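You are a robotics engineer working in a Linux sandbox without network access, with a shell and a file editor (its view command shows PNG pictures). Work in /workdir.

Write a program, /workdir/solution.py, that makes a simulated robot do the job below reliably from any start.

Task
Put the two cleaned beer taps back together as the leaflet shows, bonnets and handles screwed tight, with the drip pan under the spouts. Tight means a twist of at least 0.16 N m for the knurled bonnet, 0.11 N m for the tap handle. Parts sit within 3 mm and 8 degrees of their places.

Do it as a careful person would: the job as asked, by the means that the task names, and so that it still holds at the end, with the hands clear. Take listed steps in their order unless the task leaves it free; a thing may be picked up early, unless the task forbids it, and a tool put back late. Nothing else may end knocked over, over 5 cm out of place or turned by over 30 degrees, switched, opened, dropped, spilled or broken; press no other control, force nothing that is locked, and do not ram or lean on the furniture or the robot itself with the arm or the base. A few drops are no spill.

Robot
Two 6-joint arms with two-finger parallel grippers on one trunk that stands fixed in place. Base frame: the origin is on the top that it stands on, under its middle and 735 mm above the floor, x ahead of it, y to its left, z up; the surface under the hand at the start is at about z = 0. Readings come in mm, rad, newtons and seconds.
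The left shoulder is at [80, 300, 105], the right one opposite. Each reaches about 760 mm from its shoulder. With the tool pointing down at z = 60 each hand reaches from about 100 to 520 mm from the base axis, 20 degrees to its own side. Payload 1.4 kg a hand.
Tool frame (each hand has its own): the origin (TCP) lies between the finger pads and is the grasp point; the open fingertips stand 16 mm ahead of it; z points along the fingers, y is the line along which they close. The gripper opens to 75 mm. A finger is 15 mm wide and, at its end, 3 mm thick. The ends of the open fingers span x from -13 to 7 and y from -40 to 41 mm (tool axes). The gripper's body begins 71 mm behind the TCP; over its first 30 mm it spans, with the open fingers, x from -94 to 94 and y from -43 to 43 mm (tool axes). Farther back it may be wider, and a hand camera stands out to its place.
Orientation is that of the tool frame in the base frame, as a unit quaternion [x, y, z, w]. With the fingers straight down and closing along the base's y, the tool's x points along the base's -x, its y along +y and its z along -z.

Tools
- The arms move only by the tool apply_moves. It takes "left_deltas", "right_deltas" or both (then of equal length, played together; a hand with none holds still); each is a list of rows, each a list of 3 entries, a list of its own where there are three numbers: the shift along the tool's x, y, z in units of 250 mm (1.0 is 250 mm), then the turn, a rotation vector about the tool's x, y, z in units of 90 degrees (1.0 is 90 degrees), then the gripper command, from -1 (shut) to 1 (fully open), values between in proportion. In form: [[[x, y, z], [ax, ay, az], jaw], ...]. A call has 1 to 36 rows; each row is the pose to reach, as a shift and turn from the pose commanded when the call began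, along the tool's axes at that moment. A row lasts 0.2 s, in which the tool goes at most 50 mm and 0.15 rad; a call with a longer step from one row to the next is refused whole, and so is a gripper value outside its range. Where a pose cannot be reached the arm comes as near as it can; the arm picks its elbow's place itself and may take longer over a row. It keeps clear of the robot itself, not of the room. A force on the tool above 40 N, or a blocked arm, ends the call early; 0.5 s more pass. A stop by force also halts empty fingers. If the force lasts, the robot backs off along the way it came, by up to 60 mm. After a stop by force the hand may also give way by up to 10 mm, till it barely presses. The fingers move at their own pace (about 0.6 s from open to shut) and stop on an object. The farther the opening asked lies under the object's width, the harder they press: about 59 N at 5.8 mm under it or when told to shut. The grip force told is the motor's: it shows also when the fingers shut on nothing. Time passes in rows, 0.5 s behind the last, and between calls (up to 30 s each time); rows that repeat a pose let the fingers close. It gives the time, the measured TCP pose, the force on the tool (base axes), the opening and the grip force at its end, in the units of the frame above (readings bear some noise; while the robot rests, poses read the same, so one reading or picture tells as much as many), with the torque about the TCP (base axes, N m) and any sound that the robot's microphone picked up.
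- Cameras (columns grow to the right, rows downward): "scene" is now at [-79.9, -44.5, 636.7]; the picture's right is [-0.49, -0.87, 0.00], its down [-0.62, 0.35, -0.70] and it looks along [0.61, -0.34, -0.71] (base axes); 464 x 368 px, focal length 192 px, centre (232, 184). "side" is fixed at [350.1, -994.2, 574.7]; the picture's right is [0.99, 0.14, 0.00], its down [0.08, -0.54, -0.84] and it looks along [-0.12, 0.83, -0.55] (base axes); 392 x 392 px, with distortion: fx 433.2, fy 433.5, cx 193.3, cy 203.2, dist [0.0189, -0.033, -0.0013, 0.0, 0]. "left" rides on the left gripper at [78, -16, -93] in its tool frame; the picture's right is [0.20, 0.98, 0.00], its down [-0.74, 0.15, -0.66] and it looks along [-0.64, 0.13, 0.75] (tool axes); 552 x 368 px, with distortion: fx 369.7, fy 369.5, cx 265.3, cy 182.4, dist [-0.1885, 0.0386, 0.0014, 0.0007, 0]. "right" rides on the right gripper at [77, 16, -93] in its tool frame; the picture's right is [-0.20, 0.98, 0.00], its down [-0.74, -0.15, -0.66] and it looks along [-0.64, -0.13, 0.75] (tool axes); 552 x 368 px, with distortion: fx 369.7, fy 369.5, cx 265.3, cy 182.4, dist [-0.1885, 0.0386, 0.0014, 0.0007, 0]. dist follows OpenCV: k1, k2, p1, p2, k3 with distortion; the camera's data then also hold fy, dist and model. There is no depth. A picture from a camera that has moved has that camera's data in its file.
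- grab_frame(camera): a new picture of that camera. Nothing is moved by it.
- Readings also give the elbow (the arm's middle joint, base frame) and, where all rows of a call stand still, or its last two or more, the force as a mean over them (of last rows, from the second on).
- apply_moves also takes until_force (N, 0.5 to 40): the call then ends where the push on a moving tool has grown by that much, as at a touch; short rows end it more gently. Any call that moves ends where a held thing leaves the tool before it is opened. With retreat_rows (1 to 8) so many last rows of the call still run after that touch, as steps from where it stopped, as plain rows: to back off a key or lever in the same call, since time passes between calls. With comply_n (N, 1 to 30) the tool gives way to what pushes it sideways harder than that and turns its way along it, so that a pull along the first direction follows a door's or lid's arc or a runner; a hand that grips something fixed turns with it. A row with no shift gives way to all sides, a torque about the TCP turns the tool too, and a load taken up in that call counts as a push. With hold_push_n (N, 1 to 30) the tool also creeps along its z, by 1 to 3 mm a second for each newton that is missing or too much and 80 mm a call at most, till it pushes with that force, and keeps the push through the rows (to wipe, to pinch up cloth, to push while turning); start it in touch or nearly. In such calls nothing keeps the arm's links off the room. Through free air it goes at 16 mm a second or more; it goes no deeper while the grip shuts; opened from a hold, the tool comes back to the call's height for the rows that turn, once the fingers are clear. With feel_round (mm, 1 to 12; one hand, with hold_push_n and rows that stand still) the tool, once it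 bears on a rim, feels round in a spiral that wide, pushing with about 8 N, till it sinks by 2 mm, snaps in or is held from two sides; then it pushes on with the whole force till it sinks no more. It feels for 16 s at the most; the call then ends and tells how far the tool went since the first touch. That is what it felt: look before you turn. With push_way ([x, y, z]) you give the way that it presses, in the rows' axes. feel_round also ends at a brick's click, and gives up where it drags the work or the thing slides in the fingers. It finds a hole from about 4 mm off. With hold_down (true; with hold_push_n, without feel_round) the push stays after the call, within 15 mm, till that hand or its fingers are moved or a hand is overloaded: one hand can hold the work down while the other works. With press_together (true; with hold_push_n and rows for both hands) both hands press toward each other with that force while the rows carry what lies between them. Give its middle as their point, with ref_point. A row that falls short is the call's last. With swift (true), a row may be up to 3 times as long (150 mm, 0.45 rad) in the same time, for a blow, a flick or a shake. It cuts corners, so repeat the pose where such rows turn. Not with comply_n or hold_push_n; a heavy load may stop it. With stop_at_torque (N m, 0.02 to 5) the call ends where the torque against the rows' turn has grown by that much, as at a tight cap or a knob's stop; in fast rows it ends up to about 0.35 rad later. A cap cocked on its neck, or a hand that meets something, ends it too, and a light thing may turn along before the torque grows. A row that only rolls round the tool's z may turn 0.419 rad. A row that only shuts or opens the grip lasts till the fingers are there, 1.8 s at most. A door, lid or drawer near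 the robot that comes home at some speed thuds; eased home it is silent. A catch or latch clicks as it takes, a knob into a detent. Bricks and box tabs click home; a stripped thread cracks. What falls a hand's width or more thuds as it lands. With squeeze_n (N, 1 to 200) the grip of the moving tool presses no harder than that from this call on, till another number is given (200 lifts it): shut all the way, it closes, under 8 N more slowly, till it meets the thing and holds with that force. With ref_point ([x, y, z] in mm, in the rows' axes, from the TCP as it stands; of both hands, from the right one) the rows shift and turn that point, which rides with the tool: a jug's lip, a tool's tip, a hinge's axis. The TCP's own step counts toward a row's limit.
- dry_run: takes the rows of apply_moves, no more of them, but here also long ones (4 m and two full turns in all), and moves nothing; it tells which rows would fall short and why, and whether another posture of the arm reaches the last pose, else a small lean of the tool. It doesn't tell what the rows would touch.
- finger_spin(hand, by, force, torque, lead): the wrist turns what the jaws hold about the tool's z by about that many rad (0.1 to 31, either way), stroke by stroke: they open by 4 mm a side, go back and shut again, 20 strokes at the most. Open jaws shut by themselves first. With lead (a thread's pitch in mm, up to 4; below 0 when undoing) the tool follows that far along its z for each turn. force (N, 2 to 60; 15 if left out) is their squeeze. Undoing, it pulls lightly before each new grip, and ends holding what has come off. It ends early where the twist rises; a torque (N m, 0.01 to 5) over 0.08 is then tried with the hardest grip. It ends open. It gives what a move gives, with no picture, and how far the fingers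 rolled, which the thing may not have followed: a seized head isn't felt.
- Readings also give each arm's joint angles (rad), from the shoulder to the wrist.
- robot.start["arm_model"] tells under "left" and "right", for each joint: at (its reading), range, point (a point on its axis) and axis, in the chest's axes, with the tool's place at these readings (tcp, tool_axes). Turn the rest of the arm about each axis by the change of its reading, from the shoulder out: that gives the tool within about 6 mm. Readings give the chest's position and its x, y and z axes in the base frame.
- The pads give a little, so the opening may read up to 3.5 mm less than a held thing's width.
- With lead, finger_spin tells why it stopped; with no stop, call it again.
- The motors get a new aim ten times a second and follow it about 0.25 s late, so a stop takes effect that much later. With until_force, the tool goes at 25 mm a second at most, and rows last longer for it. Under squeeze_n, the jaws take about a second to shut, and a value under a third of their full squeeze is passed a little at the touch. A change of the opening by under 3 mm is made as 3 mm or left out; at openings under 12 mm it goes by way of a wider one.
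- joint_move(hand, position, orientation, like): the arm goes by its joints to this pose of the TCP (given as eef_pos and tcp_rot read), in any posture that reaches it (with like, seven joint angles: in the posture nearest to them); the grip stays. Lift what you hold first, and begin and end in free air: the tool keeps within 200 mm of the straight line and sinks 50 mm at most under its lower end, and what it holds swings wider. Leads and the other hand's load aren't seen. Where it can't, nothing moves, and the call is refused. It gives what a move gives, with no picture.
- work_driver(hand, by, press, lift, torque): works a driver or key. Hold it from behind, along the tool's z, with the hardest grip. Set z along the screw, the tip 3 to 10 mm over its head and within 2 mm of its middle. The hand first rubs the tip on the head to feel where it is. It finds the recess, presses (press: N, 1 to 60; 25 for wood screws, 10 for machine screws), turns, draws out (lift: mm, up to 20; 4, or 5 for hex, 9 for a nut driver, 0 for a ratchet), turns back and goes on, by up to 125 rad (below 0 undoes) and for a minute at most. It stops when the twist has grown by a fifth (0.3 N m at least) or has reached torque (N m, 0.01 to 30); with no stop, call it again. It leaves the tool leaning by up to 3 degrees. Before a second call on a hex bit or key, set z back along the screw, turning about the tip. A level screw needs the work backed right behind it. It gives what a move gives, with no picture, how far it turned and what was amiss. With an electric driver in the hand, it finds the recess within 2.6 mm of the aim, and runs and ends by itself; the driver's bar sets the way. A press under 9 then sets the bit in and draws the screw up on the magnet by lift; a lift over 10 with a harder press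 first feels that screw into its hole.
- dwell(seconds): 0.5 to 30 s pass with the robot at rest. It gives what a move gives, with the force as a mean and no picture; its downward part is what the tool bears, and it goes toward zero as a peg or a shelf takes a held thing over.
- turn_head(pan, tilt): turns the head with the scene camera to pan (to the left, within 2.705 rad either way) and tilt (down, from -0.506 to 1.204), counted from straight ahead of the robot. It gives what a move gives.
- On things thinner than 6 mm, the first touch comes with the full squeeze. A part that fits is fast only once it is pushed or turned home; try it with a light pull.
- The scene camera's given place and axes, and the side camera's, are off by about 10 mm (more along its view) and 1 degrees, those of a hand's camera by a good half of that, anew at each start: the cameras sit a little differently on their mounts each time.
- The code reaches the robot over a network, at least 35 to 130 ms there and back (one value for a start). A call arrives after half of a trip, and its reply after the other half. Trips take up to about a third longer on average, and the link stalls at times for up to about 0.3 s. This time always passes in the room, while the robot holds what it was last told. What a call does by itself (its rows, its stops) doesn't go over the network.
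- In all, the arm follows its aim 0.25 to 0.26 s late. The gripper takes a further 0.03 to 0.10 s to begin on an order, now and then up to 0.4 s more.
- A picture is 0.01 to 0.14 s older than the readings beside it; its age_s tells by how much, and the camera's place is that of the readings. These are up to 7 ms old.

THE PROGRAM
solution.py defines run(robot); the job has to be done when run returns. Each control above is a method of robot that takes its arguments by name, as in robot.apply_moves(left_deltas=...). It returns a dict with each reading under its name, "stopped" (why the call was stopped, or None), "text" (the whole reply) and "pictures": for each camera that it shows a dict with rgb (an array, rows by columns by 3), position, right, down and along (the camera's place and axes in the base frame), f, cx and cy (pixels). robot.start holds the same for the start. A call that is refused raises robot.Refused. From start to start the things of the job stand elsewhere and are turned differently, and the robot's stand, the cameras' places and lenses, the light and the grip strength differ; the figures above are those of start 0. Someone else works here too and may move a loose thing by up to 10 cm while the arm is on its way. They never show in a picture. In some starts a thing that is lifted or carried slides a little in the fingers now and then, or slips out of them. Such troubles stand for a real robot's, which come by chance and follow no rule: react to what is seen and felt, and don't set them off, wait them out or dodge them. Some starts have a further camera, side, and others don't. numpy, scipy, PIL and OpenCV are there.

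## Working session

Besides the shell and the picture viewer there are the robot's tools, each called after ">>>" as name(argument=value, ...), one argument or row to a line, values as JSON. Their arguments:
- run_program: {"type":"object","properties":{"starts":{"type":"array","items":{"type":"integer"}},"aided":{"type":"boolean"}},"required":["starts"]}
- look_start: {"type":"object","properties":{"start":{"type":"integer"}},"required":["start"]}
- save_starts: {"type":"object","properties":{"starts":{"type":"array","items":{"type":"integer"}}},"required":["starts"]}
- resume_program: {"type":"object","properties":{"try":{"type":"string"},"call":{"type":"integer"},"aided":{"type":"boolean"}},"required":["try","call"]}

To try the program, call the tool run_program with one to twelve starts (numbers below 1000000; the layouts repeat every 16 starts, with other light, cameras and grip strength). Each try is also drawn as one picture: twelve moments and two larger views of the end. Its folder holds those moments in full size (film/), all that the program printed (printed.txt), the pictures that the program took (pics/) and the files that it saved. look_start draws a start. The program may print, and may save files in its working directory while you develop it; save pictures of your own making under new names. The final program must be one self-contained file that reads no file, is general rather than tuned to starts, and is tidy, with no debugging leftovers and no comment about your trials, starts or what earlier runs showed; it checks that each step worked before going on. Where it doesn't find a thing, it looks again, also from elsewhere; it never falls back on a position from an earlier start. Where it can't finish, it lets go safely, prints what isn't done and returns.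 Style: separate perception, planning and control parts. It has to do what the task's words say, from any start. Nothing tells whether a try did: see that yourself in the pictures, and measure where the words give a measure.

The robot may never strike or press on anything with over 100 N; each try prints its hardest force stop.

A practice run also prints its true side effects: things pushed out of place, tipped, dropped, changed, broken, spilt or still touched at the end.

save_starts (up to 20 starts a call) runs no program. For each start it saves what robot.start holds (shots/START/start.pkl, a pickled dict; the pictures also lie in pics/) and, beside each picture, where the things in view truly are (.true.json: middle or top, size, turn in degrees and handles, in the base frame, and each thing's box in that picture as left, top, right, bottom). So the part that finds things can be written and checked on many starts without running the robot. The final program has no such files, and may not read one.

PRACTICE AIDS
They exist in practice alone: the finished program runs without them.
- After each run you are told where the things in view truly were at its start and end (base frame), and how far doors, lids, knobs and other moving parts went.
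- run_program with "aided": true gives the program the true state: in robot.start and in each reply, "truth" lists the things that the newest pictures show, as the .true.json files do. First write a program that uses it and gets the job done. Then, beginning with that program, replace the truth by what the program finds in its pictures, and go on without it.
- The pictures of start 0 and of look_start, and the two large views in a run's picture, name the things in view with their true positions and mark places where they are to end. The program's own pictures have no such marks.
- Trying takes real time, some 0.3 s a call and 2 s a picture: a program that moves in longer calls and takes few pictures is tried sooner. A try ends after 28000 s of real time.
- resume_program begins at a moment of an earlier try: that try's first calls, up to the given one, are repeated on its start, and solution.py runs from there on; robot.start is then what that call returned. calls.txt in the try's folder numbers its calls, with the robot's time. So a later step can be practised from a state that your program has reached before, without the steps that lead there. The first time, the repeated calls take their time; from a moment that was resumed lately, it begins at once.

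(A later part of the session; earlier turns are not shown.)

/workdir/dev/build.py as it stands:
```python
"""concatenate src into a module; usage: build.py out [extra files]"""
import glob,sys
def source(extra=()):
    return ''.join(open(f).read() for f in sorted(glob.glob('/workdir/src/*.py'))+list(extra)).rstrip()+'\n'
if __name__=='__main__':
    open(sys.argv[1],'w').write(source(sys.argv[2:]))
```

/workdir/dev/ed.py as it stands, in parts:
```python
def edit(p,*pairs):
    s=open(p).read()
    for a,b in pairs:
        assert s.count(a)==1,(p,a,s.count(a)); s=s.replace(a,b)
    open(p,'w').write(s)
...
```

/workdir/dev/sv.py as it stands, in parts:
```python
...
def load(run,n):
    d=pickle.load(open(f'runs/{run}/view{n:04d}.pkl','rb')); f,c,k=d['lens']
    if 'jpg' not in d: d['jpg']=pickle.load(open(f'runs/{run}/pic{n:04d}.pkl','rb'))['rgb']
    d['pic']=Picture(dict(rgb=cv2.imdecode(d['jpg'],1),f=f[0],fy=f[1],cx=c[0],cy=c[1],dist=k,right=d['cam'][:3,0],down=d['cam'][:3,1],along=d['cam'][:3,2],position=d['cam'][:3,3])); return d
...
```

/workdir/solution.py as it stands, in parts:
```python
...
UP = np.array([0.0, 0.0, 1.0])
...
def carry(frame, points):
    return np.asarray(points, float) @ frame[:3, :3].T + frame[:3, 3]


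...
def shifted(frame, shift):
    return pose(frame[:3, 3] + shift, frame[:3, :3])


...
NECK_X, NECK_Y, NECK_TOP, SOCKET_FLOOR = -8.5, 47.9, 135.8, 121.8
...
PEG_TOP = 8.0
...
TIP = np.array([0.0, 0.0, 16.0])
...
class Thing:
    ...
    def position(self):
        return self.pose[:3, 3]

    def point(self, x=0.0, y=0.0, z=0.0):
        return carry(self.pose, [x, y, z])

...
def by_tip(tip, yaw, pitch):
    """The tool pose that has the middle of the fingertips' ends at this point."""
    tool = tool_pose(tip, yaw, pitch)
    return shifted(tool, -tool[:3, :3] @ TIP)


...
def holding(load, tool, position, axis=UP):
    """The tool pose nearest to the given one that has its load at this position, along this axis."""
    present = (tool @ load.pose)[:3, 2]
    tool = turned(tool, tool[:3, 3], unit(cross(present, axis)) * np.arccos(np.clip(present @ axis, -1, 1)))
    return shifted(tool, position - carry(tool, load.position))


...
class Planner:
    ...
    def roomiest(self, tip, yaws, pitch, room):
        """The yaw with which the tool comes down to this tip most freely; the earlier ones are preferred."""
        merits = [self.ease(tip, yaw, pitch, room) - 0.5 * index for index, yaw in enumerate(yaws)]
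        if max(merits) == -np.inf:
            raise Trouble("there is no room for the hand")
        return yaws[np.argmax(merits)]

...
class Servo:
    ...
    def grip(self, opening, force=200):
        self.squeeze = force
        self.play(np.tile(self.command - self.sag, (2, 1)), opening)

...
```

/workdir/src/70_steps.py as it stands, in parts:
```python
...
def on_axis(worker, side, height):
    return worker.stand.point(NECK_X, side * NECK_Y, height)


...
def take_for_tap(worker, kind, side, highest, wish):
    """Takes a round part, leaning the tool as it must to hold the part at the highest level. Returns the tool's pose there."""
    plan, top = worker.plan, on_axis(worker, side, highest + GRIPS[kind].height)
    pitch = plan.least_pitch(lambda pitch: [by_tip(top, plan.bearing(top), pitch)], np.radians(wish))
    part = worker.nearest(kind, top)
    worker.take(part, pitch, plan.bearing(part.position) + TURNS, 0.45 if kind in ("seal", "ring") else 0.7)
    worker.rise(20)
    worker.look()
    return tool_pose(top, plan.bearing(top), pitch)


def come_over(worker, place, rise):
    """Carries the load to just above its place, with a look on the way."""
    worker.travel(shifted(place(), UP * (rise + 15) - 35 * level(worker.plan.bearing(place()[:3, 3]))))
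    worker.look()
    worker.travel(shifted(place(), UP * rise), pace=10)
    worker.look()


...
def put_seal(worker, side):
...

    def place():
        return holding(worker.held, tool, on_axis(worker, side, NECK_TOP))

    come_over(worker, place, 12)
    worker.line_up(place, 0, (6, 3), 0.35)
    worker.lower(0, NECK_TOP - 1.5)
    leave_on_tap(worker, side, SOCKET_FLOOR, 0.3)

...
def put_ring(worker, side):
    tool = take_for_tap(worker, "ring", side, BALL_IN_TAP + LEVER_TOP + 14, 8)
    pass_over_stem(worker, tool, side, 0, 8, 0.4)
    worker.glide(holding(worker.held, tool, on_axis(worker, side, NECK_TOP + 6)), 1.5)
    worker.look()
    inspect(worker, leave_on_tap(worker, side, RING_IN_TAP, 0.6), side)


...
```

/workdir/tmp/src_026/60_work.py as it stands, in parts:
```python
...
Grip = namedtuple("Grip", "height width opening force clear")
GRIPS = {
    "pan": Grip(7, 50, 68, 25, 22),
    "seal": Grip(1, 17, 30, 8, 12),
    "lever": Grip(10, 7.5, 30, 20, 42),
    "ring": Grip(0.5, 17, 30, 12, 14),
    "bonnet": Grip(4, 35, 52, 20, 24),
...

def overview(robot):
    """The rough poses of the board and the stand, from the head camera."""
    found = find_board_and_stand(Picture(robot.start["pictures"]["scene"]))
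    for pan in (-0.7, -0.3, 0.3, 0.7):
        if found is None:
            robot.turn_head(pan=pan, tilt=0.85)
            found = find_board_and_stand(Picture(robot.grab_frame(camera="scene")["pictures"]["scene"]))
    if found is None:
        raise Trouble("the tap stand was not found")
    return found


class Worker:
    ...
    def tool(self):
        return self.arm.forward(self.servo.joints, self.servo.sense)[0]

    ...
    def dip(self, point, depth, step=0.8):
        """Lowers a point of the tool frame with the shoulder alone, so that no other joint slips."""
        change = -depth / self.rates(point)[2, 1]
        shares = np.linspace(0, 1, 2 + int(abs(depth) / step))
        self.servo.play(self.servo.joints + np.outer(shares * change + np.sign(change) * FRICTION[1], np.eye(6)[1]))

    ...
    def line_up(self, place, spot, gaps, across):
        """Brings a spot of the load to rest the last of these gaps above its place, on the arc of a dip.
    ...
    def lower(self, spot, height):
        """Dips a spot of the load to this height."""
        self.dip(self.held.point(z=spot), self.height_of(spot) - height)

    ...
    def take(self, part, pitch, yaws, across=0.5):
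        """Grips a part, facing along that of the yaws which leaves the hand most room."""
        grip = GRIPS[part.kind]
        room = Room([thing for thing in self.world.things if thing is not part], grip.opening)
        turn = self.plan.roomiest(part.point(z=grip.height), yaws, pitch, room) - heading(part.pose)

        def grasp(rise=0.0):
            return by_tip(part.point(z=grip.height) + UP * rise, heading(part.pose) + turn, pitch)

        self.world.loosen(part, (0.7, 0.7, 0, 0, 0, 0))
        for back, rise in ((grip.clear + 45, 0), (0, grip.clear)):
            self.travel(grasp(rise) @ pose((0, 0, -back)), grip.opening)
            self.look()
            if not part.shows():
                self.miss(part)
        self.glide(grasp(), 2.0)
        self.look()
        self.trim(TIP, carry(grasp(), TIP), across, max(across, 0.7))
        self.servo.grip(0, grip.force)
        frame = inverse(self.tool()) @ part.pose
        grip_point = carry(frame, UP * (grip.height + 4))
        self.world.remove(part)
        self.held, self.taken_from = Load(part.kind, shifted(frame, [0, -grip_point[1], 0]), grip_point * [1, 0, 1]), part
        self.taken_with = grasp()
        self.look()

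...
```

>>> run_program(
  starts=[21,26,28,37,42,44,53,58,60,46],
)

```text
start 21: the program ran to its end; ended at 1734 s after 950 calls; force stops 0; side effects: none; picture: runs/027_start21/film.png
truly, at the start (base frame, mm): tap lever middle [355.0, -100.0, 42.0], turned -90.0 degrees; tap seal middle [280.0, -420.0, 19.0], turned -90.0 degrees; tap lever middle [355.0, -420.0, 42.0], turned 0.0 degrees; drip pan middle [350.0, -570.0, 18.0], turned 0.0 degrees; knurled bonnet middle [360.0, -20.0, 19.0], turned -90.0 degrees; tap handle middle [440.0, -60.0, 53.0], turned -90.0 degrees; knurled bonnet middle [360.0, -500.0, 19.0], turned -90.0 degrees; tap handle middle [440.0, -460.0, 53.0], turned -90.0 degrees; wash basket middle [355.0, 302.0, 50.0], turned 0.0 degrees; tap leaflet middle [639.0, 111.0, 133.0], turned -84.0 degrees; small wooden bin middle [425.0, -790.0, 38.0], turned -90.0 degrees; tap board middle [350.0, -260.0, 13.0], turned -90.0 degrees; tap stand middle [380.0, -260.0, 77.0], turned -90.0 degrees
truly, at the end (base frame, mm): tap lever middle [372.0, -308.0, 151.0], turned 89.0 degrees; drip pan middle [332.0, -259.0, 32.0], turned 90.0 degrees; knurled bonnet middle [372.0, -212.0, 142.0], turned 106.0 degrees; tap handle middle [372.0, -212.0, 213.0], turned -106.0 degrees; knurled bonnet middle [372.0, -308.0, 142.0], turned 167.0 degrees; tap handle middle [372.0, -308.0, 213.0], turned -69.0 degrees; wash basket middle [355.0, 302.0, 50.0], turned 0.0 degrees; tap stand middle [380.0, -260.0, 77.0], turned -90.0 degrees; tap board middle [350.0, -260.0, 13.0], turned -90.0 degrees; tap leaflet middle [639.0, 111.0, 133.0], turned -84.0 degrees
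Both taps are put together and the drip pan is in place.

start 26: the program ran to its end; ended at 1695 s after 916 calls; force stops 0; side effects: none; picture: runs/027_start26/film.png
truly, at the start (base frame, mm): tap seal middle [280.0, -101.0, 19.0], turned -90.0 degrees; tap lever middle [355.0, -101.0, 42.0], turned -90.0 degrees; bearing ring middle [280.0, -35.0, 20.0], turned -90.0 degrees; tap seal middle [280.0, -421.0, 19.0], turned -90.0 degrees; tap lever middle [355.0, -421.0, 42.0], turned 0.0 degrees; bearing ring middle [280.0, -486.0, 20.0], turned -90.0 degrees; drip pan middle [350.0, -571.0, 18.0], turned 0.0 degrees; knurled bonnet middle [360.0, -21.0, 19.0], turned -90.0 degrees; tap handle middle [440.0, -61.0, 53.0], turned -90.0 degrees; knurled bonnet middle [360.0, -501.0, 19.0], turned -90.0 degrees; tap handle middle [440.0, -461.0, 53.0], turned -90.0 degrees; wash basket middle [355.0, 302.0, 50.0], turned 0.0 degrees; tap board middle [350.0, -261.0, 13.0], turned -90.0 degrees; tap stand middle [379.0, -262.0, 77.0], turned -90.0 degrees; tap leaflet middle [638.0, 2.0, 133.0], turned -95.0 degrees; small wooden bin middle [425.0, -790.0, 38.0], turned -90.0 degrees
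truly, at the end (base frame, mm): tap seal middle [371.0, -214.0, 132.0], turned -118.0 degrees; tap lever middle [371.0, -214.0, 151.0], turned -86.0 degrees; bearing ring middle [371.0, -214.0, 145.0], turned -125.0 degrees; tap seal middle [370.0, -310.0, 132.0], turned -63.0 degrees; tap lever middle [370.0, -310.0, 151.0], turned -90.0 degrees; bearing ring middle [370.0, -310.0, 145.0], turned -52.0 degrees; drip pan middle [330.0, -262.0, 32.0], turned 90.0 degrees; knurled bonnet middle [371.0, -214.0, 142.0], turned 102.0 degrees; tap handle middle [371.0, -214.0, 213.0], turned -123.0 degrees; knurled bonnet middle [371.0, -310.0, 142.0], turned 167.0 degrees; tap handle middle [370.0, -310.0, 213.0], turned -69.0 degrees; wash basket middle [355.0, 302.0, 50.0], turned 0.0 degrees; tap stand middle [379.0, -262.0, 77.0], turned -90.0 degrees; tap board middle [350.0, -260.0, 13.0], turned -90.0 degrees; tap leaflet middle [638.0, 2.0, 133.0], turned -95.0 degrees
Both taps are put together and the drip pan is in place.

start 28: the program ran to its end; ended at 417 s after 283 calls; force stops 0; side effects: none; picture: runs/027_start28/film.png
truly, at the start (base frame, mm): tap seal middle [280.0, -100.0, 19.0], turned -90.0 degrees; tap lever middle [355.0, -101.0, 42.0], turned -90.0 degrees; bearing ring middle [280.0, -35.0, 20.0], turned -90.0 degrees; tap seal middle [280.0, -420.0, 19.0], turned -90.0 degrees; tap lever middle [355.0, -421.0, 42.0], turned 0.0 degrees; bearing ring middle [280.0, -485.0, 20.0], turned -90.0 degrees; drip pan middle [350.0, -570.0, 18.0], turned 0.0 degrees; knurled bonnet middle [360.0, -20.0, 19.0], turned -90.0 degrees; tap handle middle [440.0, -61.0, 53.0], turned -90.0 degrees; knurled bonnet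 middle [360.0, -500.0, 19.0], turned -90.0 degrees; tap handle middle [440.0, -461.0, 53.0], turned -90.0 degrees; wash basket middle [355.0, 302.0, 50.0], turned 0.0 degrees; tap leaflet middle [653.0, 89.0, 133.0], turned -90.0 degrees; tap board middle [350.0, -261.0, 13.0], turned -90.0 degrees; tap stand middle [378.0, -264.0, 77.0], turned -90.0 degrees; small wooden bin middle [425.0, -790.0, 38.0], turned -90.0 degrees
truly, at the end (base frame, mm): tap seal middle [370.0, -217.0, 133.0], turned -100.0 degrees; tap lever middle [355.0, -101.0, 42.0], turned -90.0 degrees; bearing ring middle [280.0, -35.0, 20.0], turned -90.0 degrees; tap seal middle [370.0, -312.0, 133.0], turned -63.0 degrees; tap lever middle [355.0, -421.0, 42.0], turned 0.0 degrees; bearing ring middle [280.0, -485.0, 20.0], turned -90.0 degrees; drip pan middle [329.0, -264.0, 32.0], turned 90.0 degrees; knurled bonnet middle [360.0, -20.0, 19.0], turned -90.0 degrees; tap handle middle [440.0, -61.0, 53.0], turned -90.0 degrees; knurled bonnet middle [360.0, -500.0, 19.0], turned -90.0 degrees; tap handle middle [440.0, -461.0, 53.0], turned -90.0 degrees; wash basket middle [355.0, 302.0, 50.0], turned 0.0 degrees; tap stand middle [378.0, -264.0, 77.0], turned -90.0 degrees; tap board middle [350.0, -261.0, 13.0], turned -90.0 degrees; tap leaflet middle [653.0, 89.0, 133.0], turned -90.0 degrees
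Stopped because a seal was not found. Not done: seal of the left tap, lever of the right tap, lever of the left tap, ring of the right tap, ring of the left tap, bonnet of the right tap, bonnet of the left tap, handle of the right tap, handle of the left tap.

start 37: the simulator could not run this start; take another

start 42: the program ran to its end; ended at 1854 s after 959 calls; force stops 0; side effects: none; picture: runs/027_start42/film.png
truly, at the start (base frame, mm): tap lever middle [355.0, -100.0, 42.0], turned -90.0 degrees; tap seal middle [280.0, -420.0, 19.0], turned -90.0 degrees; tap lever middle [355.0, -420.0, 42.0], turned 0.0 degrees; bearing ring middle [280.0, -485.0, 20.0], turned -90.0 degrees; drip pan middle [350.0, -570.0, 18.0], turned 0.0 degrees; knurled bonnet middle [360.0, -20.0, 19.0], turned -90.0 degrees; tap handle middle [440.0, -60.0, 53.0], turned -90.0 degrees; knurled bonnet middle [360.0, -500.0, 19.0], turned -90.0 degrees; tap handle middle [440.0, -460.0, 53.0], turned -90.0 degrees; wash basket middle [355.0, 302.0, 50.0], turned 0.0 degrees; tap board middle [350.0, -260.0, 13.0], turned -90.0 degrees; tap leaflet middle [638.0, 2.0, 133.0], turned -95.0 degrees; tap stand middle [380.0, -261.0, 77.0], turned -90.0 degrees; small wooden bin middle [425.0, -790.0, 38.0], turned -90.0 degrees
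truly, at the end (base frame, mm): tap lever middle [372.0, -213.0, 151.0], turned -88.0 degrees; tap seal middle [372.0, -309.0, 132.0], turned -63.0 degrees; tap lever middle [372.0, -309.0, 151.0], turned -90.0 degrees; bearing ring middle [372.0, -309.0, 145.0], turned -52.0 degrees; drip pan middle [331.0, -261.0, 32.0], turned 90.0 degrees; knurled bonnet middle [372.0, -212.0, 142.0], turned 100.0 degrees; tap handle middle [372.0, -213.0, 213.0], turned -107.0 degrees; knurled bonnet middle [372.0, -308.0, 142.0], turned 167.0 degrees; tap handle middle [372.0, -309.0, 213.0], turned -69.0 degrees; wash basket middle [355.0, 302.0, 50.0], turned 0.0 degrees; tap stand middle [380.0, -261.0, 77.0], turned -90.0 degrees; tap board middle [350.0, -260.0, 13.0], turned -90.0 degrees; tap leaflet middle [638.0, 2.0, 133.0], turned -95.0 degrees
Both taps are put together and the drip pan is in place.

start 44: the program ran to its end; ended at 1814 s after 952 calls; force stops 0; side effects: none; picture: runs/027_start44/film.png
truly, at the start (base frame, mm): tap lever middle [354.0, -101.0, 42.0], turned -90.0 degrees; bearing ring middle [280.0, -35.0, 20.0], turned -90.0 degrees; tap seal middle [280.0, -421.0, 19.0], turned -90.0 degrees; tap lever middle [354.0, -421.0, 42.0], turned 0.0 degrees; bearing ring middle [280.0, -485.0, 20.0], turned -90.0 degrees; drip pan middle [350.0, -570.0, 18.0], turned 0.0 degrees; knurled bonnet middle [360.0, -20.0, 19.0], turned -90.0 degrees; tap handle middle [440.0, -61.0, 53.0], turned -90.0 degrees; knurled bonnet middle [360.0, -500.0, 19.0], turned -90.0 degrees; tap handle middle [440.0, -461.0, 53.0], turned -90.0 degrees; wash basket middle [355.0, 302.0, 50.0], turned 0.0 degrees; tap leaflet middle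 [653.0, 89.0, 133.0], turned -90.0 degrees; tap board middle [349.0, -261.0, 13.0], turned -90.0 degrees; tap stand middle [377.0, -266.0, 77.0], turned -90.0 degrees; small wooden bin middle [425.0, -790.0, 38.0], turned -90.0 degrees
truly, at the end (base frame, mm): tap lever middle [369.0, -218.0, 151.0], turned -87.0 degrees; bearing ring middle [369.0, -218.0, 145.0], turned -127.0 degrees; tap lever middle [368.0, -314.0, 151.0], turned -91.0 degrees; bearing ring middle [368.0, -314.0, 145.0], turned -52.0 degrees; drip pan middle [328.0, -265.0, 32.0], turned 90.0 degrees; knurled bonnet middle [369.0, -218.0, 142.0], turned 101.0 degrees; tap handle middle [369.0, -218.0, 213.0], turned -108.0 degrees; knurled bonnet middle [369.0, -314.0, 142.0], turned 141.0 degrees; tap handle middle [368.0, -314.0, 213.0], turned -70.0 degrees; wash basket middle [355.0, 302.0, 50.0], turned 0.0 degrees; tap stand middle [377.0, -266.0, 77.0], turned -90.0 degrees; tap board middle [349.0, -261.0, 13.0], turned -90.0 degrees; tap leaflet middle [653.0, 89.0, 133.0], turned -90.0 degrees
Both taps are put together and the drip pan is in place.

start 53: the simulator could not run this start; take another

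start 58: the program ran to its end; ended at 1775 s after 916 calls; force stops 0; side effects: none; picture: runs/027_start58/film.png
truly, at the start (base frame, mm): tap lever middle [355.0, -100.0, 42.0], turned -90.0 degrees; bearing ring middle [280.0, -35.0, 20.0], turned -90.0 degrees; tap seal middle [280.0, -420.0, 19.0], turned -90.0 degrees; tap lever middle [355.0, -420.0, 42.0], turned 0.0 degrees; bearing ring middle [280.0, -485.0, 20.0], turned -90.0 degrees; drip pan middle [350.0, -570.0, 18.0], turned 0.0 degrees; knurled bonnet middle [360.0, -20.0, 19.0], turned -90.0 degrees; tap handle middle [440.0, -60.0, 53.0], turned -90.0 degrees; knurled bonnet middle [360.0, -500.0, 19.0], turned -90.0 degrees; tap handle middle [440.0, -460.0, 53.0], turned -90.0 degrees; wash basket middle [355.0, 302.0, 50.0], turned 0.0 degrees; tap board middle [350.0, -260.0, 13.0], turned -90.0 degrees; tap leaflet middle [638.0, 2.0, 133.0], turned -95.0 degrees; tap stand middle [380.0, -260.0, 77.0], turned -90.0 degrees; small wooden bin middle [425.0, -790.0, 38.0], turned -90.0 degrees
truly, at the end (base frame, mm): tap lever middle [372.0, -212.0, 151.0], turned -86.0 degrees; bearing ring middle [372.0, -212.0, 145.0], turned -125.0 degrees; tap lever middle [372.0, -308.0, 151.0], turned -90.0 degrees; bearing ring middle [372.0, -308.0, 145.0], turned -52.0 degrees; drip pan middle [332.0, -259.0, 32.0], turned 90.0 degrees; knurled bonnet middle [372.0, -212.0, 142.0], turned 103.0 degrees; tap handle middle [372.0, -212.0, 213.0], turned -106.0 degrees; knurled bonnet middle [372.0, -308.0, 142.0], turned 168.0 degrees; tap handle middle [372.0, -308.0, 213.0], turned -69.0 degrees; wash basket middle [355.0, 302.0, 50.0], turned 0.0 degrees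; tap stand middle [380.0, -260.0, 77.0], turned -90.0 degrees; tap board middle [350.0, -260.0, 13.0], turned -90.0 degrees; tap leaflet middle [638.0, 2.0, 133.0], turned -95.0 degrees
Both taps are put together and the drip pan is in place.

start 60: the program ran to its end; ended at 407 s after 197 calls; force stops 0; side effects: none; picture: runs/027_start60/film.png
truly, at the start (base frame, mm): tap seal middle [280.0, -101.0, 19.0], turned -90.0 degrees; tap lever middle [354.0, -101.0, 42.0], turned -90.0 degrees; bearing ring middle [280.0, -35.0, 20.0], turned -90.0 degrees; tap seal middle [280.0, -421.0, 19.0], turned -90.0 degrees; tap lever middle [354.0, -421.0, 42.0], turned 0.0 degrees; bearing ring middle [280.0, -486.0, 20.0], turned -90.0 degrees; drip pan middle [350.0, -571.0, 18.0], turned 0.0 degrees; knurled bonnet middle [360.0, -21.0, 19.0], turned -90.0 degrees; tap handle middle [440.0, -61.0, 53.0], turned -90.0 degrees; knurled bonnet middle [360.0, -501.0, 19.0], turned -90.0 degrees; tap handle middle [440.0, -461.0, 53.0], turned -90.0 degrees; wash basket middle [355.0, 302.0, 50.0], turned 0.0 degrees; tap leaflet middle [653.0, 89.0, 133.0], turned -90.0 degrees; tap board middle [350.0, -261.0, 13.0], turned -90.0 degrees; tap stand middle [376.0, -268.0, 77.0], turned -90.0 degrees; small wooden bin middle [425.0, -790.0, 38.0], turned -90.0 degrees
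truly, at the end (base frame, mm): tap seal middle [320.0, -140.0, 11.0], turned -102.0 degrees; tap lever middle [354.0, -101.0, 42.0], turned -91.0 degrees; bearing ring middle [280.0, -35.0, 20.0], turned -90.0 degrees; tap seal middle [368.0, -316.0, 133.0], turned -64.0 degrees; tap lever middle [354.0, -421.0, 42.0], turned 0.0 degrees; bearing ring middle [280.0, -486.0, 20.0], turned -90.0 degrees; drip pan middle [328.0, -268.0, 32.0], turned 90.0 degrees; knurled bonnet middle [360.0, -21.0, 19.0], turned -90.0 degrees; tap handle middle [440.0, -61.0, 53.0], turned -90.0 degrees; knurled bonnet middle [360.0, -501.0, 19.0], turned -90.0 degrees; tap handle middle [440.0, -461.0, 53.0], turned -90.0 degrees; wash basket middle [355.0, 302.0, 50.0], turned 0.0 degrees; tap stand middle [376.0, -268.0, 77.0], turned -90.0 degrees; tap board middle [350.0, -261.0, 13.0], turned -90.0 degrees; tap leaflet middle [653.0, 89.0, 133.0], turned -90.0 degrees
Stopped because the seal is not in the fingers. Not done: seal of the left tap, lever of the right tap, lever of the left tap, ring of the right tap, ring of the left tap, bonnet of the right tap, bonnet of the left tap, handle of the right tap, handle of the left tap.

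start 46: the program ran to its end; ended at 1896 s after 1015 calls; force stops 0; side effects: none; picture: runs/027_start46/film.png
truly, at the start (base frame, mm): tap lever middle [355.0, -100.0, 42.0], turned -90.0 degrees; bearing ring middle [280.0, -35.0, 20.0], turned -90.0 degrees; tap seal middle [280.0, -420.0, 19.0], turned -90.0 degrees; tap lever middle [355.0, -420.0, 42.0], turned 0.0 degrees; bearing ring middle [280.0, -485.0, 20.0], turned -90.0 degrees; drip pan middle [350.0, -570.0, 18.0], turned 0.0 degrees; knurled bonnet middle [360.0, -20.0, 19.0], turned -90.0 degrees; tap handle middle [440.0, -60.0, 53.0], turned -90.0 degrees; knurled bonnet middle [360.0, -500.0, 19.0], turned -90.0 degrees; tap handle middle [440.0, -460.0, 53.0], turned -90.0 degrees; wash basket middle [355.0, 302.0, 50.0], turned 0.0 degrees; tap leaflet middle [627.0, 73.0, 133.0], turned -89.0 degrees; small wooden bin middle [425.0, -790.0, 38.0], turned -90.0 degrees; tap board middle [350.0, -260.0, 13.0], turned -90.0 degrees; tap stand middle [380.0, -260.0, 77.0], turned -90.0 degrees
truly, at the end (base frame, mm): tap lever middle [372.0, -212.0, 151.0], turned -90.0 degrees; bearing ring middle [372.0, -213.0, 145.0], turned -125.0 degrees; tap lever middle [372.0, -308.0, 151.0], turned -90.0 degrees; bearing ring middle [372.0, -308.0, 145.0], turned -34.0 degrees; drip pan middle [331.0, -260.0, 32.0], turned 90.0 degrees; knurled bonnet middle [372.0, -212.0, 142.0], turned 105.0 degrees; tap handle middle [372.0, -212.0, 213.0], turned -104.0 degrees; knurled bonnet middle [372.0, -308.0, 142.0], turned 168.0 degrees; tap handle middle [372.0, -308.0, 213.0], turned -62.0 degrees; wash basket middle [355.0, 302.0, 50.0], turned 0.0 degrees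; tap stand middle [380.0, -260.0, 77.0], turned -90.0 degrees; tap board middle [350.0, -260.0, 13.0], turned -90.0 degrees; tap leaflet middle [627.0, 73.0, 133.0], turned -89.0 degrees
Both taps are put together and the drip pan is in place.
```

```bash
cd /workdir; cp solution.py tmp/solution_027.py; ls runs/027_start28 runs/027_start28/pics | head -20; sed -n 128,150p runs/027_start28/calls.txt | cut -c1-200; cat runs/027_start28/pics/$(ls runs/027_start28/pics | grep json | tail -1)
```

```text
runs/027_start28:
calls.txt
film
film.png
pics
printed.txt
solution.py

runs/027_start28/pics:
000_left.json
000_left.png
000_right.json
000_right.png
000_scene.json
000_scene.png
000_side.json
000_side.png
004_right.json
004_right.png
006_right.json
128 246.5 s grab_frame
129 248.8 s apply_moves
130 248.9 s grab_frame
131 254.4 s apply_moves
132 254.5 s grab_frame
133 257.0 s apply_moves
134 257.1 s grab_frame
135 258.6 s apply_moves
136 258.7 s grab_frame
137 260.5 s apply_moves
138 260.7 s grab_frame
139 262.3 s apply_moves
140 262.4 s grab_frame
141 264.1 s apply_moves
142 264.2 s grab_frame
143 265.6 s apply_moves
144 265.7 s grab_frame
145 267.4 s apply_moves
146 267.5 s grab_frame
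147 269.1 s apply_moves
148 269.3 s grab_frame
149 272.2 s apply_moves
150 272.3 s grab_frame
{"position": [174.7, -290.4, 281.7], "right": [0.334, 0.9412, 0.0516], "down": [0.5802, -0.2485, 0.7756], "along": [0.7429, -0.2291, -0.6291], "f": 369.7, "cx": 265.3, "cy": 182.4, "fy": 369.5, "dist": [-0.1885, 0.0386, 0.0014, 0.0007, 0], "model": "radial", "age_s": 0.041}
```

```bash
cd /workdir && cat dev/mont.py | head -20; python - <<'E'
import json,glob
for r,a,b in (('027_start28',100,170),('027_start60',105,160)):
    print(r,' '.join(f"{f.split('/')[-1][:3]}:{[round(x) for x in json.load(open(f))['position']]}".replace(' ','') for f in sorted(glob.glob(f'runs/{r}/pics/*right.json')) if a<=int(f.split('/')[-1][:3])<=b))
E
```

```text
import sys,cv2,numpy as np,glob,os
def mont(files,cols=3,scale=1.0,out='tmp/m.png'):
    ims=[]
    for f in files:
        im=cv2.imread(f) if isinstance(f,str) else f
        im=cv2.resize(im,None,fx=scale,fy=scale,interpolation=cv2.INTER_CUBIC if scale>1 else cv2.INTER_AREA)
        if isinstance(f,str): cv2.putText(im,os.path.basename(f)[:-4],(5,15),0,0.5,(0,255,0),1)
        ims.append(im)
    H=max(i.shape[0] for i in ims);W=max(i.shape[1] for i in ims)
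    ims=[cv2.copyMakeBorder(i,0,H-i.shape[0],0,W-i.shape[1],0) for i in ims]
    while len(ims)%cols: ims.append(np.zeros_like(ims[0]))
    cv2.imwrite(out,np.vstack([np.hstack(ims[i:i+cols]) for i in range(0,len(ims),cols)]))
if __name__=='__main__':
    mont(sys.argv[3:],int(sys.argv[1]),float(sys.argv[2]))
027_start28 100:[215,-364,134] 102:[216,-364,121] 107:[217,-365,121] 109:[217,-364,140] 111:[249,-286,273] 114:[286,-290,261] 117:[286,-289,251] 124:[287,-290,251] 130:[238,-288,275] 132:[199,-147,178] 135:[200,-144,134] 137:[201,-143,122] 140:[202,-143,122] 142:[202,-142,140] 145:[247,-230,274] 151:[220,-236,240] 153:[156,-253,242] 156:[182,-207,239] 158:[212,-276,239] 160:[286,-218,239] 162:[159,-269,306] 164:[174,-267,280] 167:[150,-247,307] 169:[134,-227,304]
027_start60 105:[215,-364,120] 111:[216,-364,120] 113:[215,-364,139] 116:[247,-289,271] 118:[284,-292,259] 122:[283,-292,249] 125:[283,-291,250] 132:[283,-291,250] 138:[283,-291,249] 143:[237,-290,273] 146:[197,-147,177] 148:[201,-145,132] 150:[200,-144,122] 153:[201,-143,121] 155:[201,-144,140]
```

```bash
cd /workdir && P=runs/027_start28/pics; python dev/mont.py 3 0.7 $P/{140,142,145,151,153,156}_right.png; python - <<'E'
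import json,glob
for r,a,b in (('027_start60',155,200),):
    print(r,' '.join(f"{f.split('/')[-1][:3]}:{[round(x) for x in json.load(open(f))['position']]}".replace(' ','') for f in sorted(glob.glob(f'runs/{r}/pics/*right.json')) if a<=int(f.split('/')[-1][:3])<=b))
E
```

```text
027_start60 155:[201,-144,140] 162:[186,-230,239] 164:[255,-214,173] 167:[259,-210,127] 169:[257,-210,125] 180:[189,-200,239] 183:[226,-129,175] 185:[230,-125,127] 187:[232,-126,115] 198:[180,-203,238] 200:[227,-127,173]
```

View /workdir/tmp/m.png

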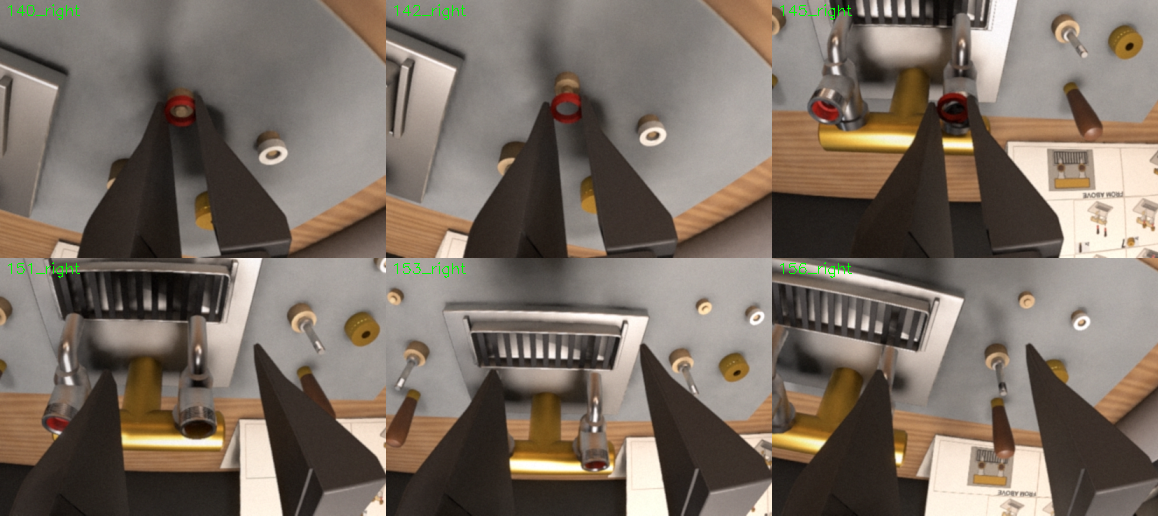

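```bash
cd /workdir && export PYTHONPATH=$PYTHONPATH:dev; P=runs/027_start60/pics; python dev/mont.py 4 0.55 $P/{155,162,164,167,169,183,185,187}_right.png; sed -n 152,166p runs/027_start60/calls.txt | tr '\n' ';'; echo; sed -n 112,124p runs/027_start28/calls.txt | tr '\n' ';';  cat dev/slid.py
```

```text
152 312.6 s grab_frame;153 314.0 s apply_moves;154 314.1 s grab_frame;155 317.2 s apply_moves;156 317.4 s grab_frame;157 320.3 s apply_moves;158 323.1 s apply_moves;159 326.0 s apply_moves;160 328.8 s apply_moves;161 331.6 s apply_moves;162 334.1 s apply_moves;163 335.3 s apply_moves;164 337.6 s apply_moves;165 341.8 s apply_moves;166 341.9 s grab_frame;
112 227.1 s apply_moves;113 229.1 s apply_moves;114 229.2 s grab_frame;115 231.2 s apply_moves;116 231.3 s grab_frame;117 233.8 s apply_moves;118 234.0 s grab_frame;119 236.7 s apply_moves;120 237.3 s joint_move;121 238.6 s apply_moves;122 240.8 s apply_moves;123 243.0 s apply_moves;124 243.1 s grab_frame;"""true in-hand drift along each held sequence"""
from seqs import *
CZ={'pan':9,'seal':2,'ring':3,'bonnet':10,'handle':43.5,'lever':13.1}
def fit(a,b):
    a,b=np.array(a),np.array(b); A,B=a-a.mean(0),b-b.mean(0); t=np.arctan2((A[:,0]*B[:,1]-A[:,1]*B[:,0]).sum(),(A[:,:2]*B[:,:2]).sum()); R=rotation(UP*t); return pose(np.r_[(b.mean(0)-R@a.mean(0))[:2],-9],R)
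for run,c in sequences(sys.argv[1:]):
    LL=pickle.load(open(f'runs/{run}/log.pkl','rb')); L={n:r for n,name,r in LL if n in dict(c)}
    tr={}
    for n,name,r in LL[:36]:
        for t in r.get('truth',[]): tr[(t['name'].split()[-1],tuple(t['centre']))]=1
    k=c[0][1][0]; P=[]; d0=pickle.load(open(f'runs/{run}/view{[v for v in views(run) if v<38][-1]:04d}.pkl','rb'))
    pairs=[(min([np.array(p) for kk,p in tr if kk==kind],key=lambda p:np.linalg.norm(p-f[:3,3])),f[:3,3]) for kind,f in d0['things'] if kind in('seal','ring','bonnet','handle') and any(kk==kind for kk,p in tr)]
    X=fit(*zip(*pairs))
    for n,h in c:
        d=pickle.load(open(f'runs/{run}/view{n:04d}.pkl','rb')); tool=d['cam']@inverse(d['mount'])
        ts=[t for t in L[n].get('truth',[]) if t['name'].split()[-1]==k]
        if ts:
            t=min(ts,key=lambda t:np.linalg.norm(np.array(t['centre'])-tool[:3,3])); P.append((n,carry(inverse(tool)@X,np.array(t['centre'])),t['tilt']-np.degrees(lean(tool@c[0][1][1]))))
    if len(P)>1:
        D=np.array([p[1] for p in P]); D-=D[0]; T=np.array([p[2] for p in P])
        if np.abs(D).max()>2.4 or np.abs(T).max()>3.5: print(run,k,' '.join(f'{n}:{p.round(0).astype(int).tolist()}{t:.0f}'.replace(' ','') for (n,_,t),p in zip(P,D))[:260])
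```

View /workdir/tmp/m.png

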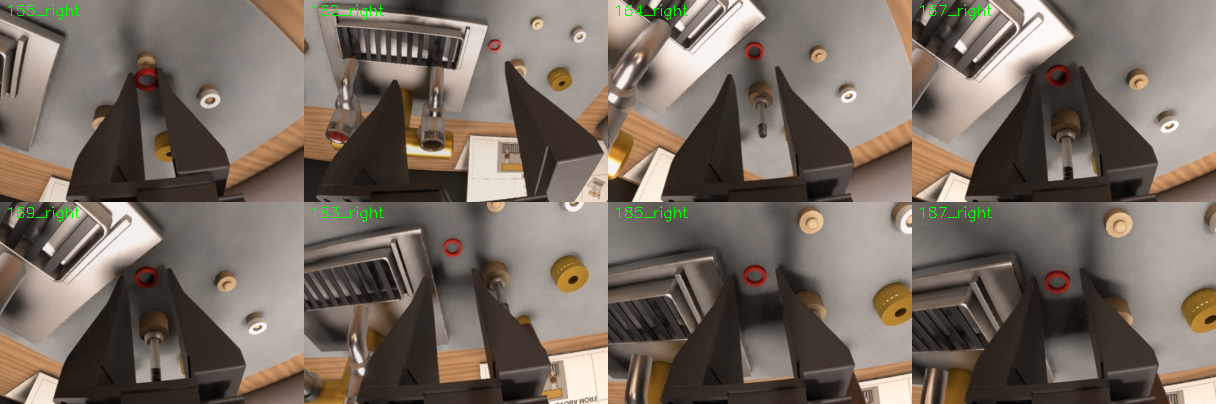

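```bash
cd /workdir && export PYTHONPATH=$PYTHONPATH:dev; python dev/slid.py 023_start6 024_start14 024_start15 024_start17 024_start18 025_start14 2>&1 | cut -c5-200 | tail -32; sed -n 108,122p runs/027_start60/calls.txt | tr '\n' ';'
```

```text
start6 bonnet 453:[0,0,0]-0 455:[0,0,1]0 457:[0,-1,5]2 459:[1,-1,5]0 464:[1,-2,6]0 469:[1,-2,5]0 471:[1,-1,6]-3
start14 seal 137:[0,0,0]-0 139:[1,0,0]1 141:[0,-1,2]-1 143:[0,-1,3]-0 147:[0,-1,3]0
start15 lever 181:[0,0,0]-0 183:[0,0,0]0 185:[0,1,0]0 187:[0,0,0]-0 189:[1,-3,0]-0 191:[1,-2,0]-0 196:[1,-2,0]-0 202:[1,-2,0]-0 204:[1,-2,0]0
start15 lever 223:[0,0,0]-0 225:[1,0,3]-0 227:[0,0,2]-0 229:[0,0,3]0 231:[0,0,4]-0 233:[0,1,3]-0 238:[0,0,4]0 240:[0,0,3]0
start15 bonnet 346:[0,0,0]-0 348:[4,0,8]-0 350:[3,-1,7]1 352:[3,-1,8]1 356:[3,-1,8]0 358:[4,-1,8]0 364:[3,0,7]1 369:[3,-1,7]-0 371:[3,-1,8]-2
start17 bonnet 369:[0,0,0]-0 371:[1,0,-1]0 373:[0,-2,0]0 375:[0,-1,0]-0 380:[0,-1,4]1 383:[0,-1,5]1 389:[0,-1,5]1 391:[1,-1,5]-2
start18 pan 45:[0,0,0]-1 47:[-1,0,0]1 50:[-2,-1,6]-1 53:[-1,0,6]-0 55:[-1,0,6]-1
start18 ring 246:[0,0,0]-0 248:[0,0,-1]1 250:[3,1,1]-1 252:[1,1,2]1 256:[0,0,2]-1 259:[0,0,2]1
start14 lever 82:[0,0,0]-4 84:[0,0,0]-3 86:[-1,-2,-2]-4 88:[-1,-3,-3]-5 90:[0,-3,1]6 95:[1,-1,0]3 98:[0,-2,0]3
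start14 lever 116:[0,0,0]-1 118:[0,0,0]-1 120:[1,1,0]-0 122:[0,1,0]-1 126:[0,0,3]0
start14 lever 167:[0,0,0]-2 169:[0,0,-1]1 171:[0,0,-2]1 173:[-1,-1,-3]-0 175:[-68,74,9]-8 177:[-67,68,9]-7 181:[-67,69,8]-3 183:[-67,69,8]-3 186:[-69,68,9]3
start14 lever 203:[0,0,0]-1 205:[-1,0,-1]-0 207:[0,0,-1]-0 209:[0,0,-1]-0 211:[15,4,-5]0 213:[13,-2,-4]1 218:[14,-2,-4]-0 221:[14,-3,-5]1
start14 ring 235:[0,0,0]-0 237:[1,-1,0]-0 239:[-64,19,19]-1 241:[-62,14,19]0 245:[-63,14,19]-0 248:[-62,13,18]-1 250:[-62,13,18]-1
start14 ring 263:[0,0,0]-1 265:[0,0,0]1 267:[47,43,-13]-1 269:[46,39,-14]0 273:[47,38,-13]-0 275:[47,38,-12]-0 278:[47,38,-13]-1 280:[47,38,-13]-1
start14 bonnet 314:[0,0,0]-0 316:[0,0,1]0 318:[-52,24,15]-0 320:[-51,18,15]-0 325:[-51,18,14]0 327:[-52,17,15]-1 330:[-52,17,14]-0 333:[-52,18,14]0 336:[-51,18,15]-0
start14 bonnet 348:[0,0,0]-0 350:[-1,0,-1]-0 352:[37,45,-11]-0 354:[37,39,-11]-0 359:[38,39,-10]0 362:[38,39,-12]-0 365:[38,40,-10]-1 369:[38,39,-10]-1 372:[39,39,-11]-1
start14 handle 387:[0,0,0]-0 389:[0,0,1]0 391:[-36,27,16]0 393:[-37,22,17]0 397:[-37,22,17]0 399:[-37,22,17]0 402:[-37,21,17]-0
108 228.8 s apply_moves;109 231.7 s apply_moves;110 234.5 s apply_moves;111 237.3 s apply_moves;112 237.5 s grab_frame;113 240.0 s apply_moves;114 241.2 s apply_moves;115 242.3 s apply_moves;116 243.8 s apply_moves;117 243.9 s grab_frame;118 251.3 s apply_moves;119 251.4 s grab_frame;120 252.8 s apply_moves;121 252.9 s grab_frame;122 255.8 s apply_moves;
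```

```bash
cd /workdir && export PYTHONPATH=$PYTHONPATH:dev; grep -h "grip (0, 8)\|grip (0, 12)" runs/026_start{19,20,22}/trace.txt | tr '\n' ';' | cut -c1-600; python - <<'E'
from ed import *
edit('src/60_work.py',
('"seal": Grip(1, 17, 30, 8, 12),','"seal": Grip(-4.5, 17, 30, 8, 17),'),
('"ring": Grip(0.5, 17, 30, 12, 14),','"ring": Grip(-4.5, 17, 30, 12, 19),'),
('"pan": Grip(7, 50, 68, 25, 22),','"pan": Grip(7, 50, 68, 25, 22),'),
('''

def overview(robot):''','''

def grip_height(part):
    """The fingertips' height on a part; they reach down past it only where it rests on a peg."""
    height = GRIPS[part.kind].height
    return height if abs(part.position[2] - PEG_TOP) < 2.5 else max(height, 0.2)


def overview(robot):'''),
("turn = self.plan.roomiest(part.point(z=grip.height), yaws","turn = self.plan.roomiest(part.point(z=grip_height(part)), yaws"),
("return by_tip(part.point(z=grip.height) + UP * rise,","return by_tip(part.point(z=grip_height(part)) + UP * rise,"),
("grip_point = carry(frame, UP * (grip.height + 4))","grip_point = carry(frame, UP * max(grip.height + 4, 2.5))"))
edit('src/70_steps.py',
("on_axis(worker, side, highest + GRIPS[kind].height)","on_axis(worker, side, highest + max(GRIPS[kind].height, 0))"),
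('''    def place():
        return holding(worker.held, tool, on_axis(worker, side, NECK_TOP))

    come_over(worker, place, 12)
    worker.line_up(place, 0, (6, 3), 0.35)
    worker.lower(0, NECK_TOP - 1.5)
''','''    def over_rim(tool):
        return (carry(tool, TIP) - on_axis(worker, side, NECK_TOP))[2]

    def place():
        flush = holding(worker.held, tool, on_axis(worker, side, NECK_TOP))
        return shifted(flush, UP * max(0, 1 - over_rim(flush)))

    come_over(worker, place, 12)
    worker.line_up(place, 0, (6, 3), 0.35)
    worker.dip(TIP, over_rim(worker.tool()))
'''),
("on_axis(worker, side, NECK_TOP + 6)), 1.5)","on_axis(worker, side, NECK_TOP + 8)), 1.5)"))
E
python dev/build.py solution.py dev/harness.py dev/noscrew.py
```

```text
[84|167] grip (0, 8) 17.2 7.3;[121|238] grip (0, 8) 16.8 6.1;[272|531] grip (0, 12) 16.8 10.1;[304|588] grip (0, 12) 16.8 11.3;[85|169] grip (0, 8) 16.8 11.2;[110|211] grip (0, 8) 16.6 10.8;[254|488] grip (0, 12) 16.8 7.6;[289|550] grip (0, 12) 16.8 10.2;[84|165] grip (0, 8) 16.9 10.4;[108|202] grip (0, 8) 16.6 8.9;[242|448] grip (0, 12) 16.9 9.5;[270|494] grip (0, 12) 16.6 9.4;
```

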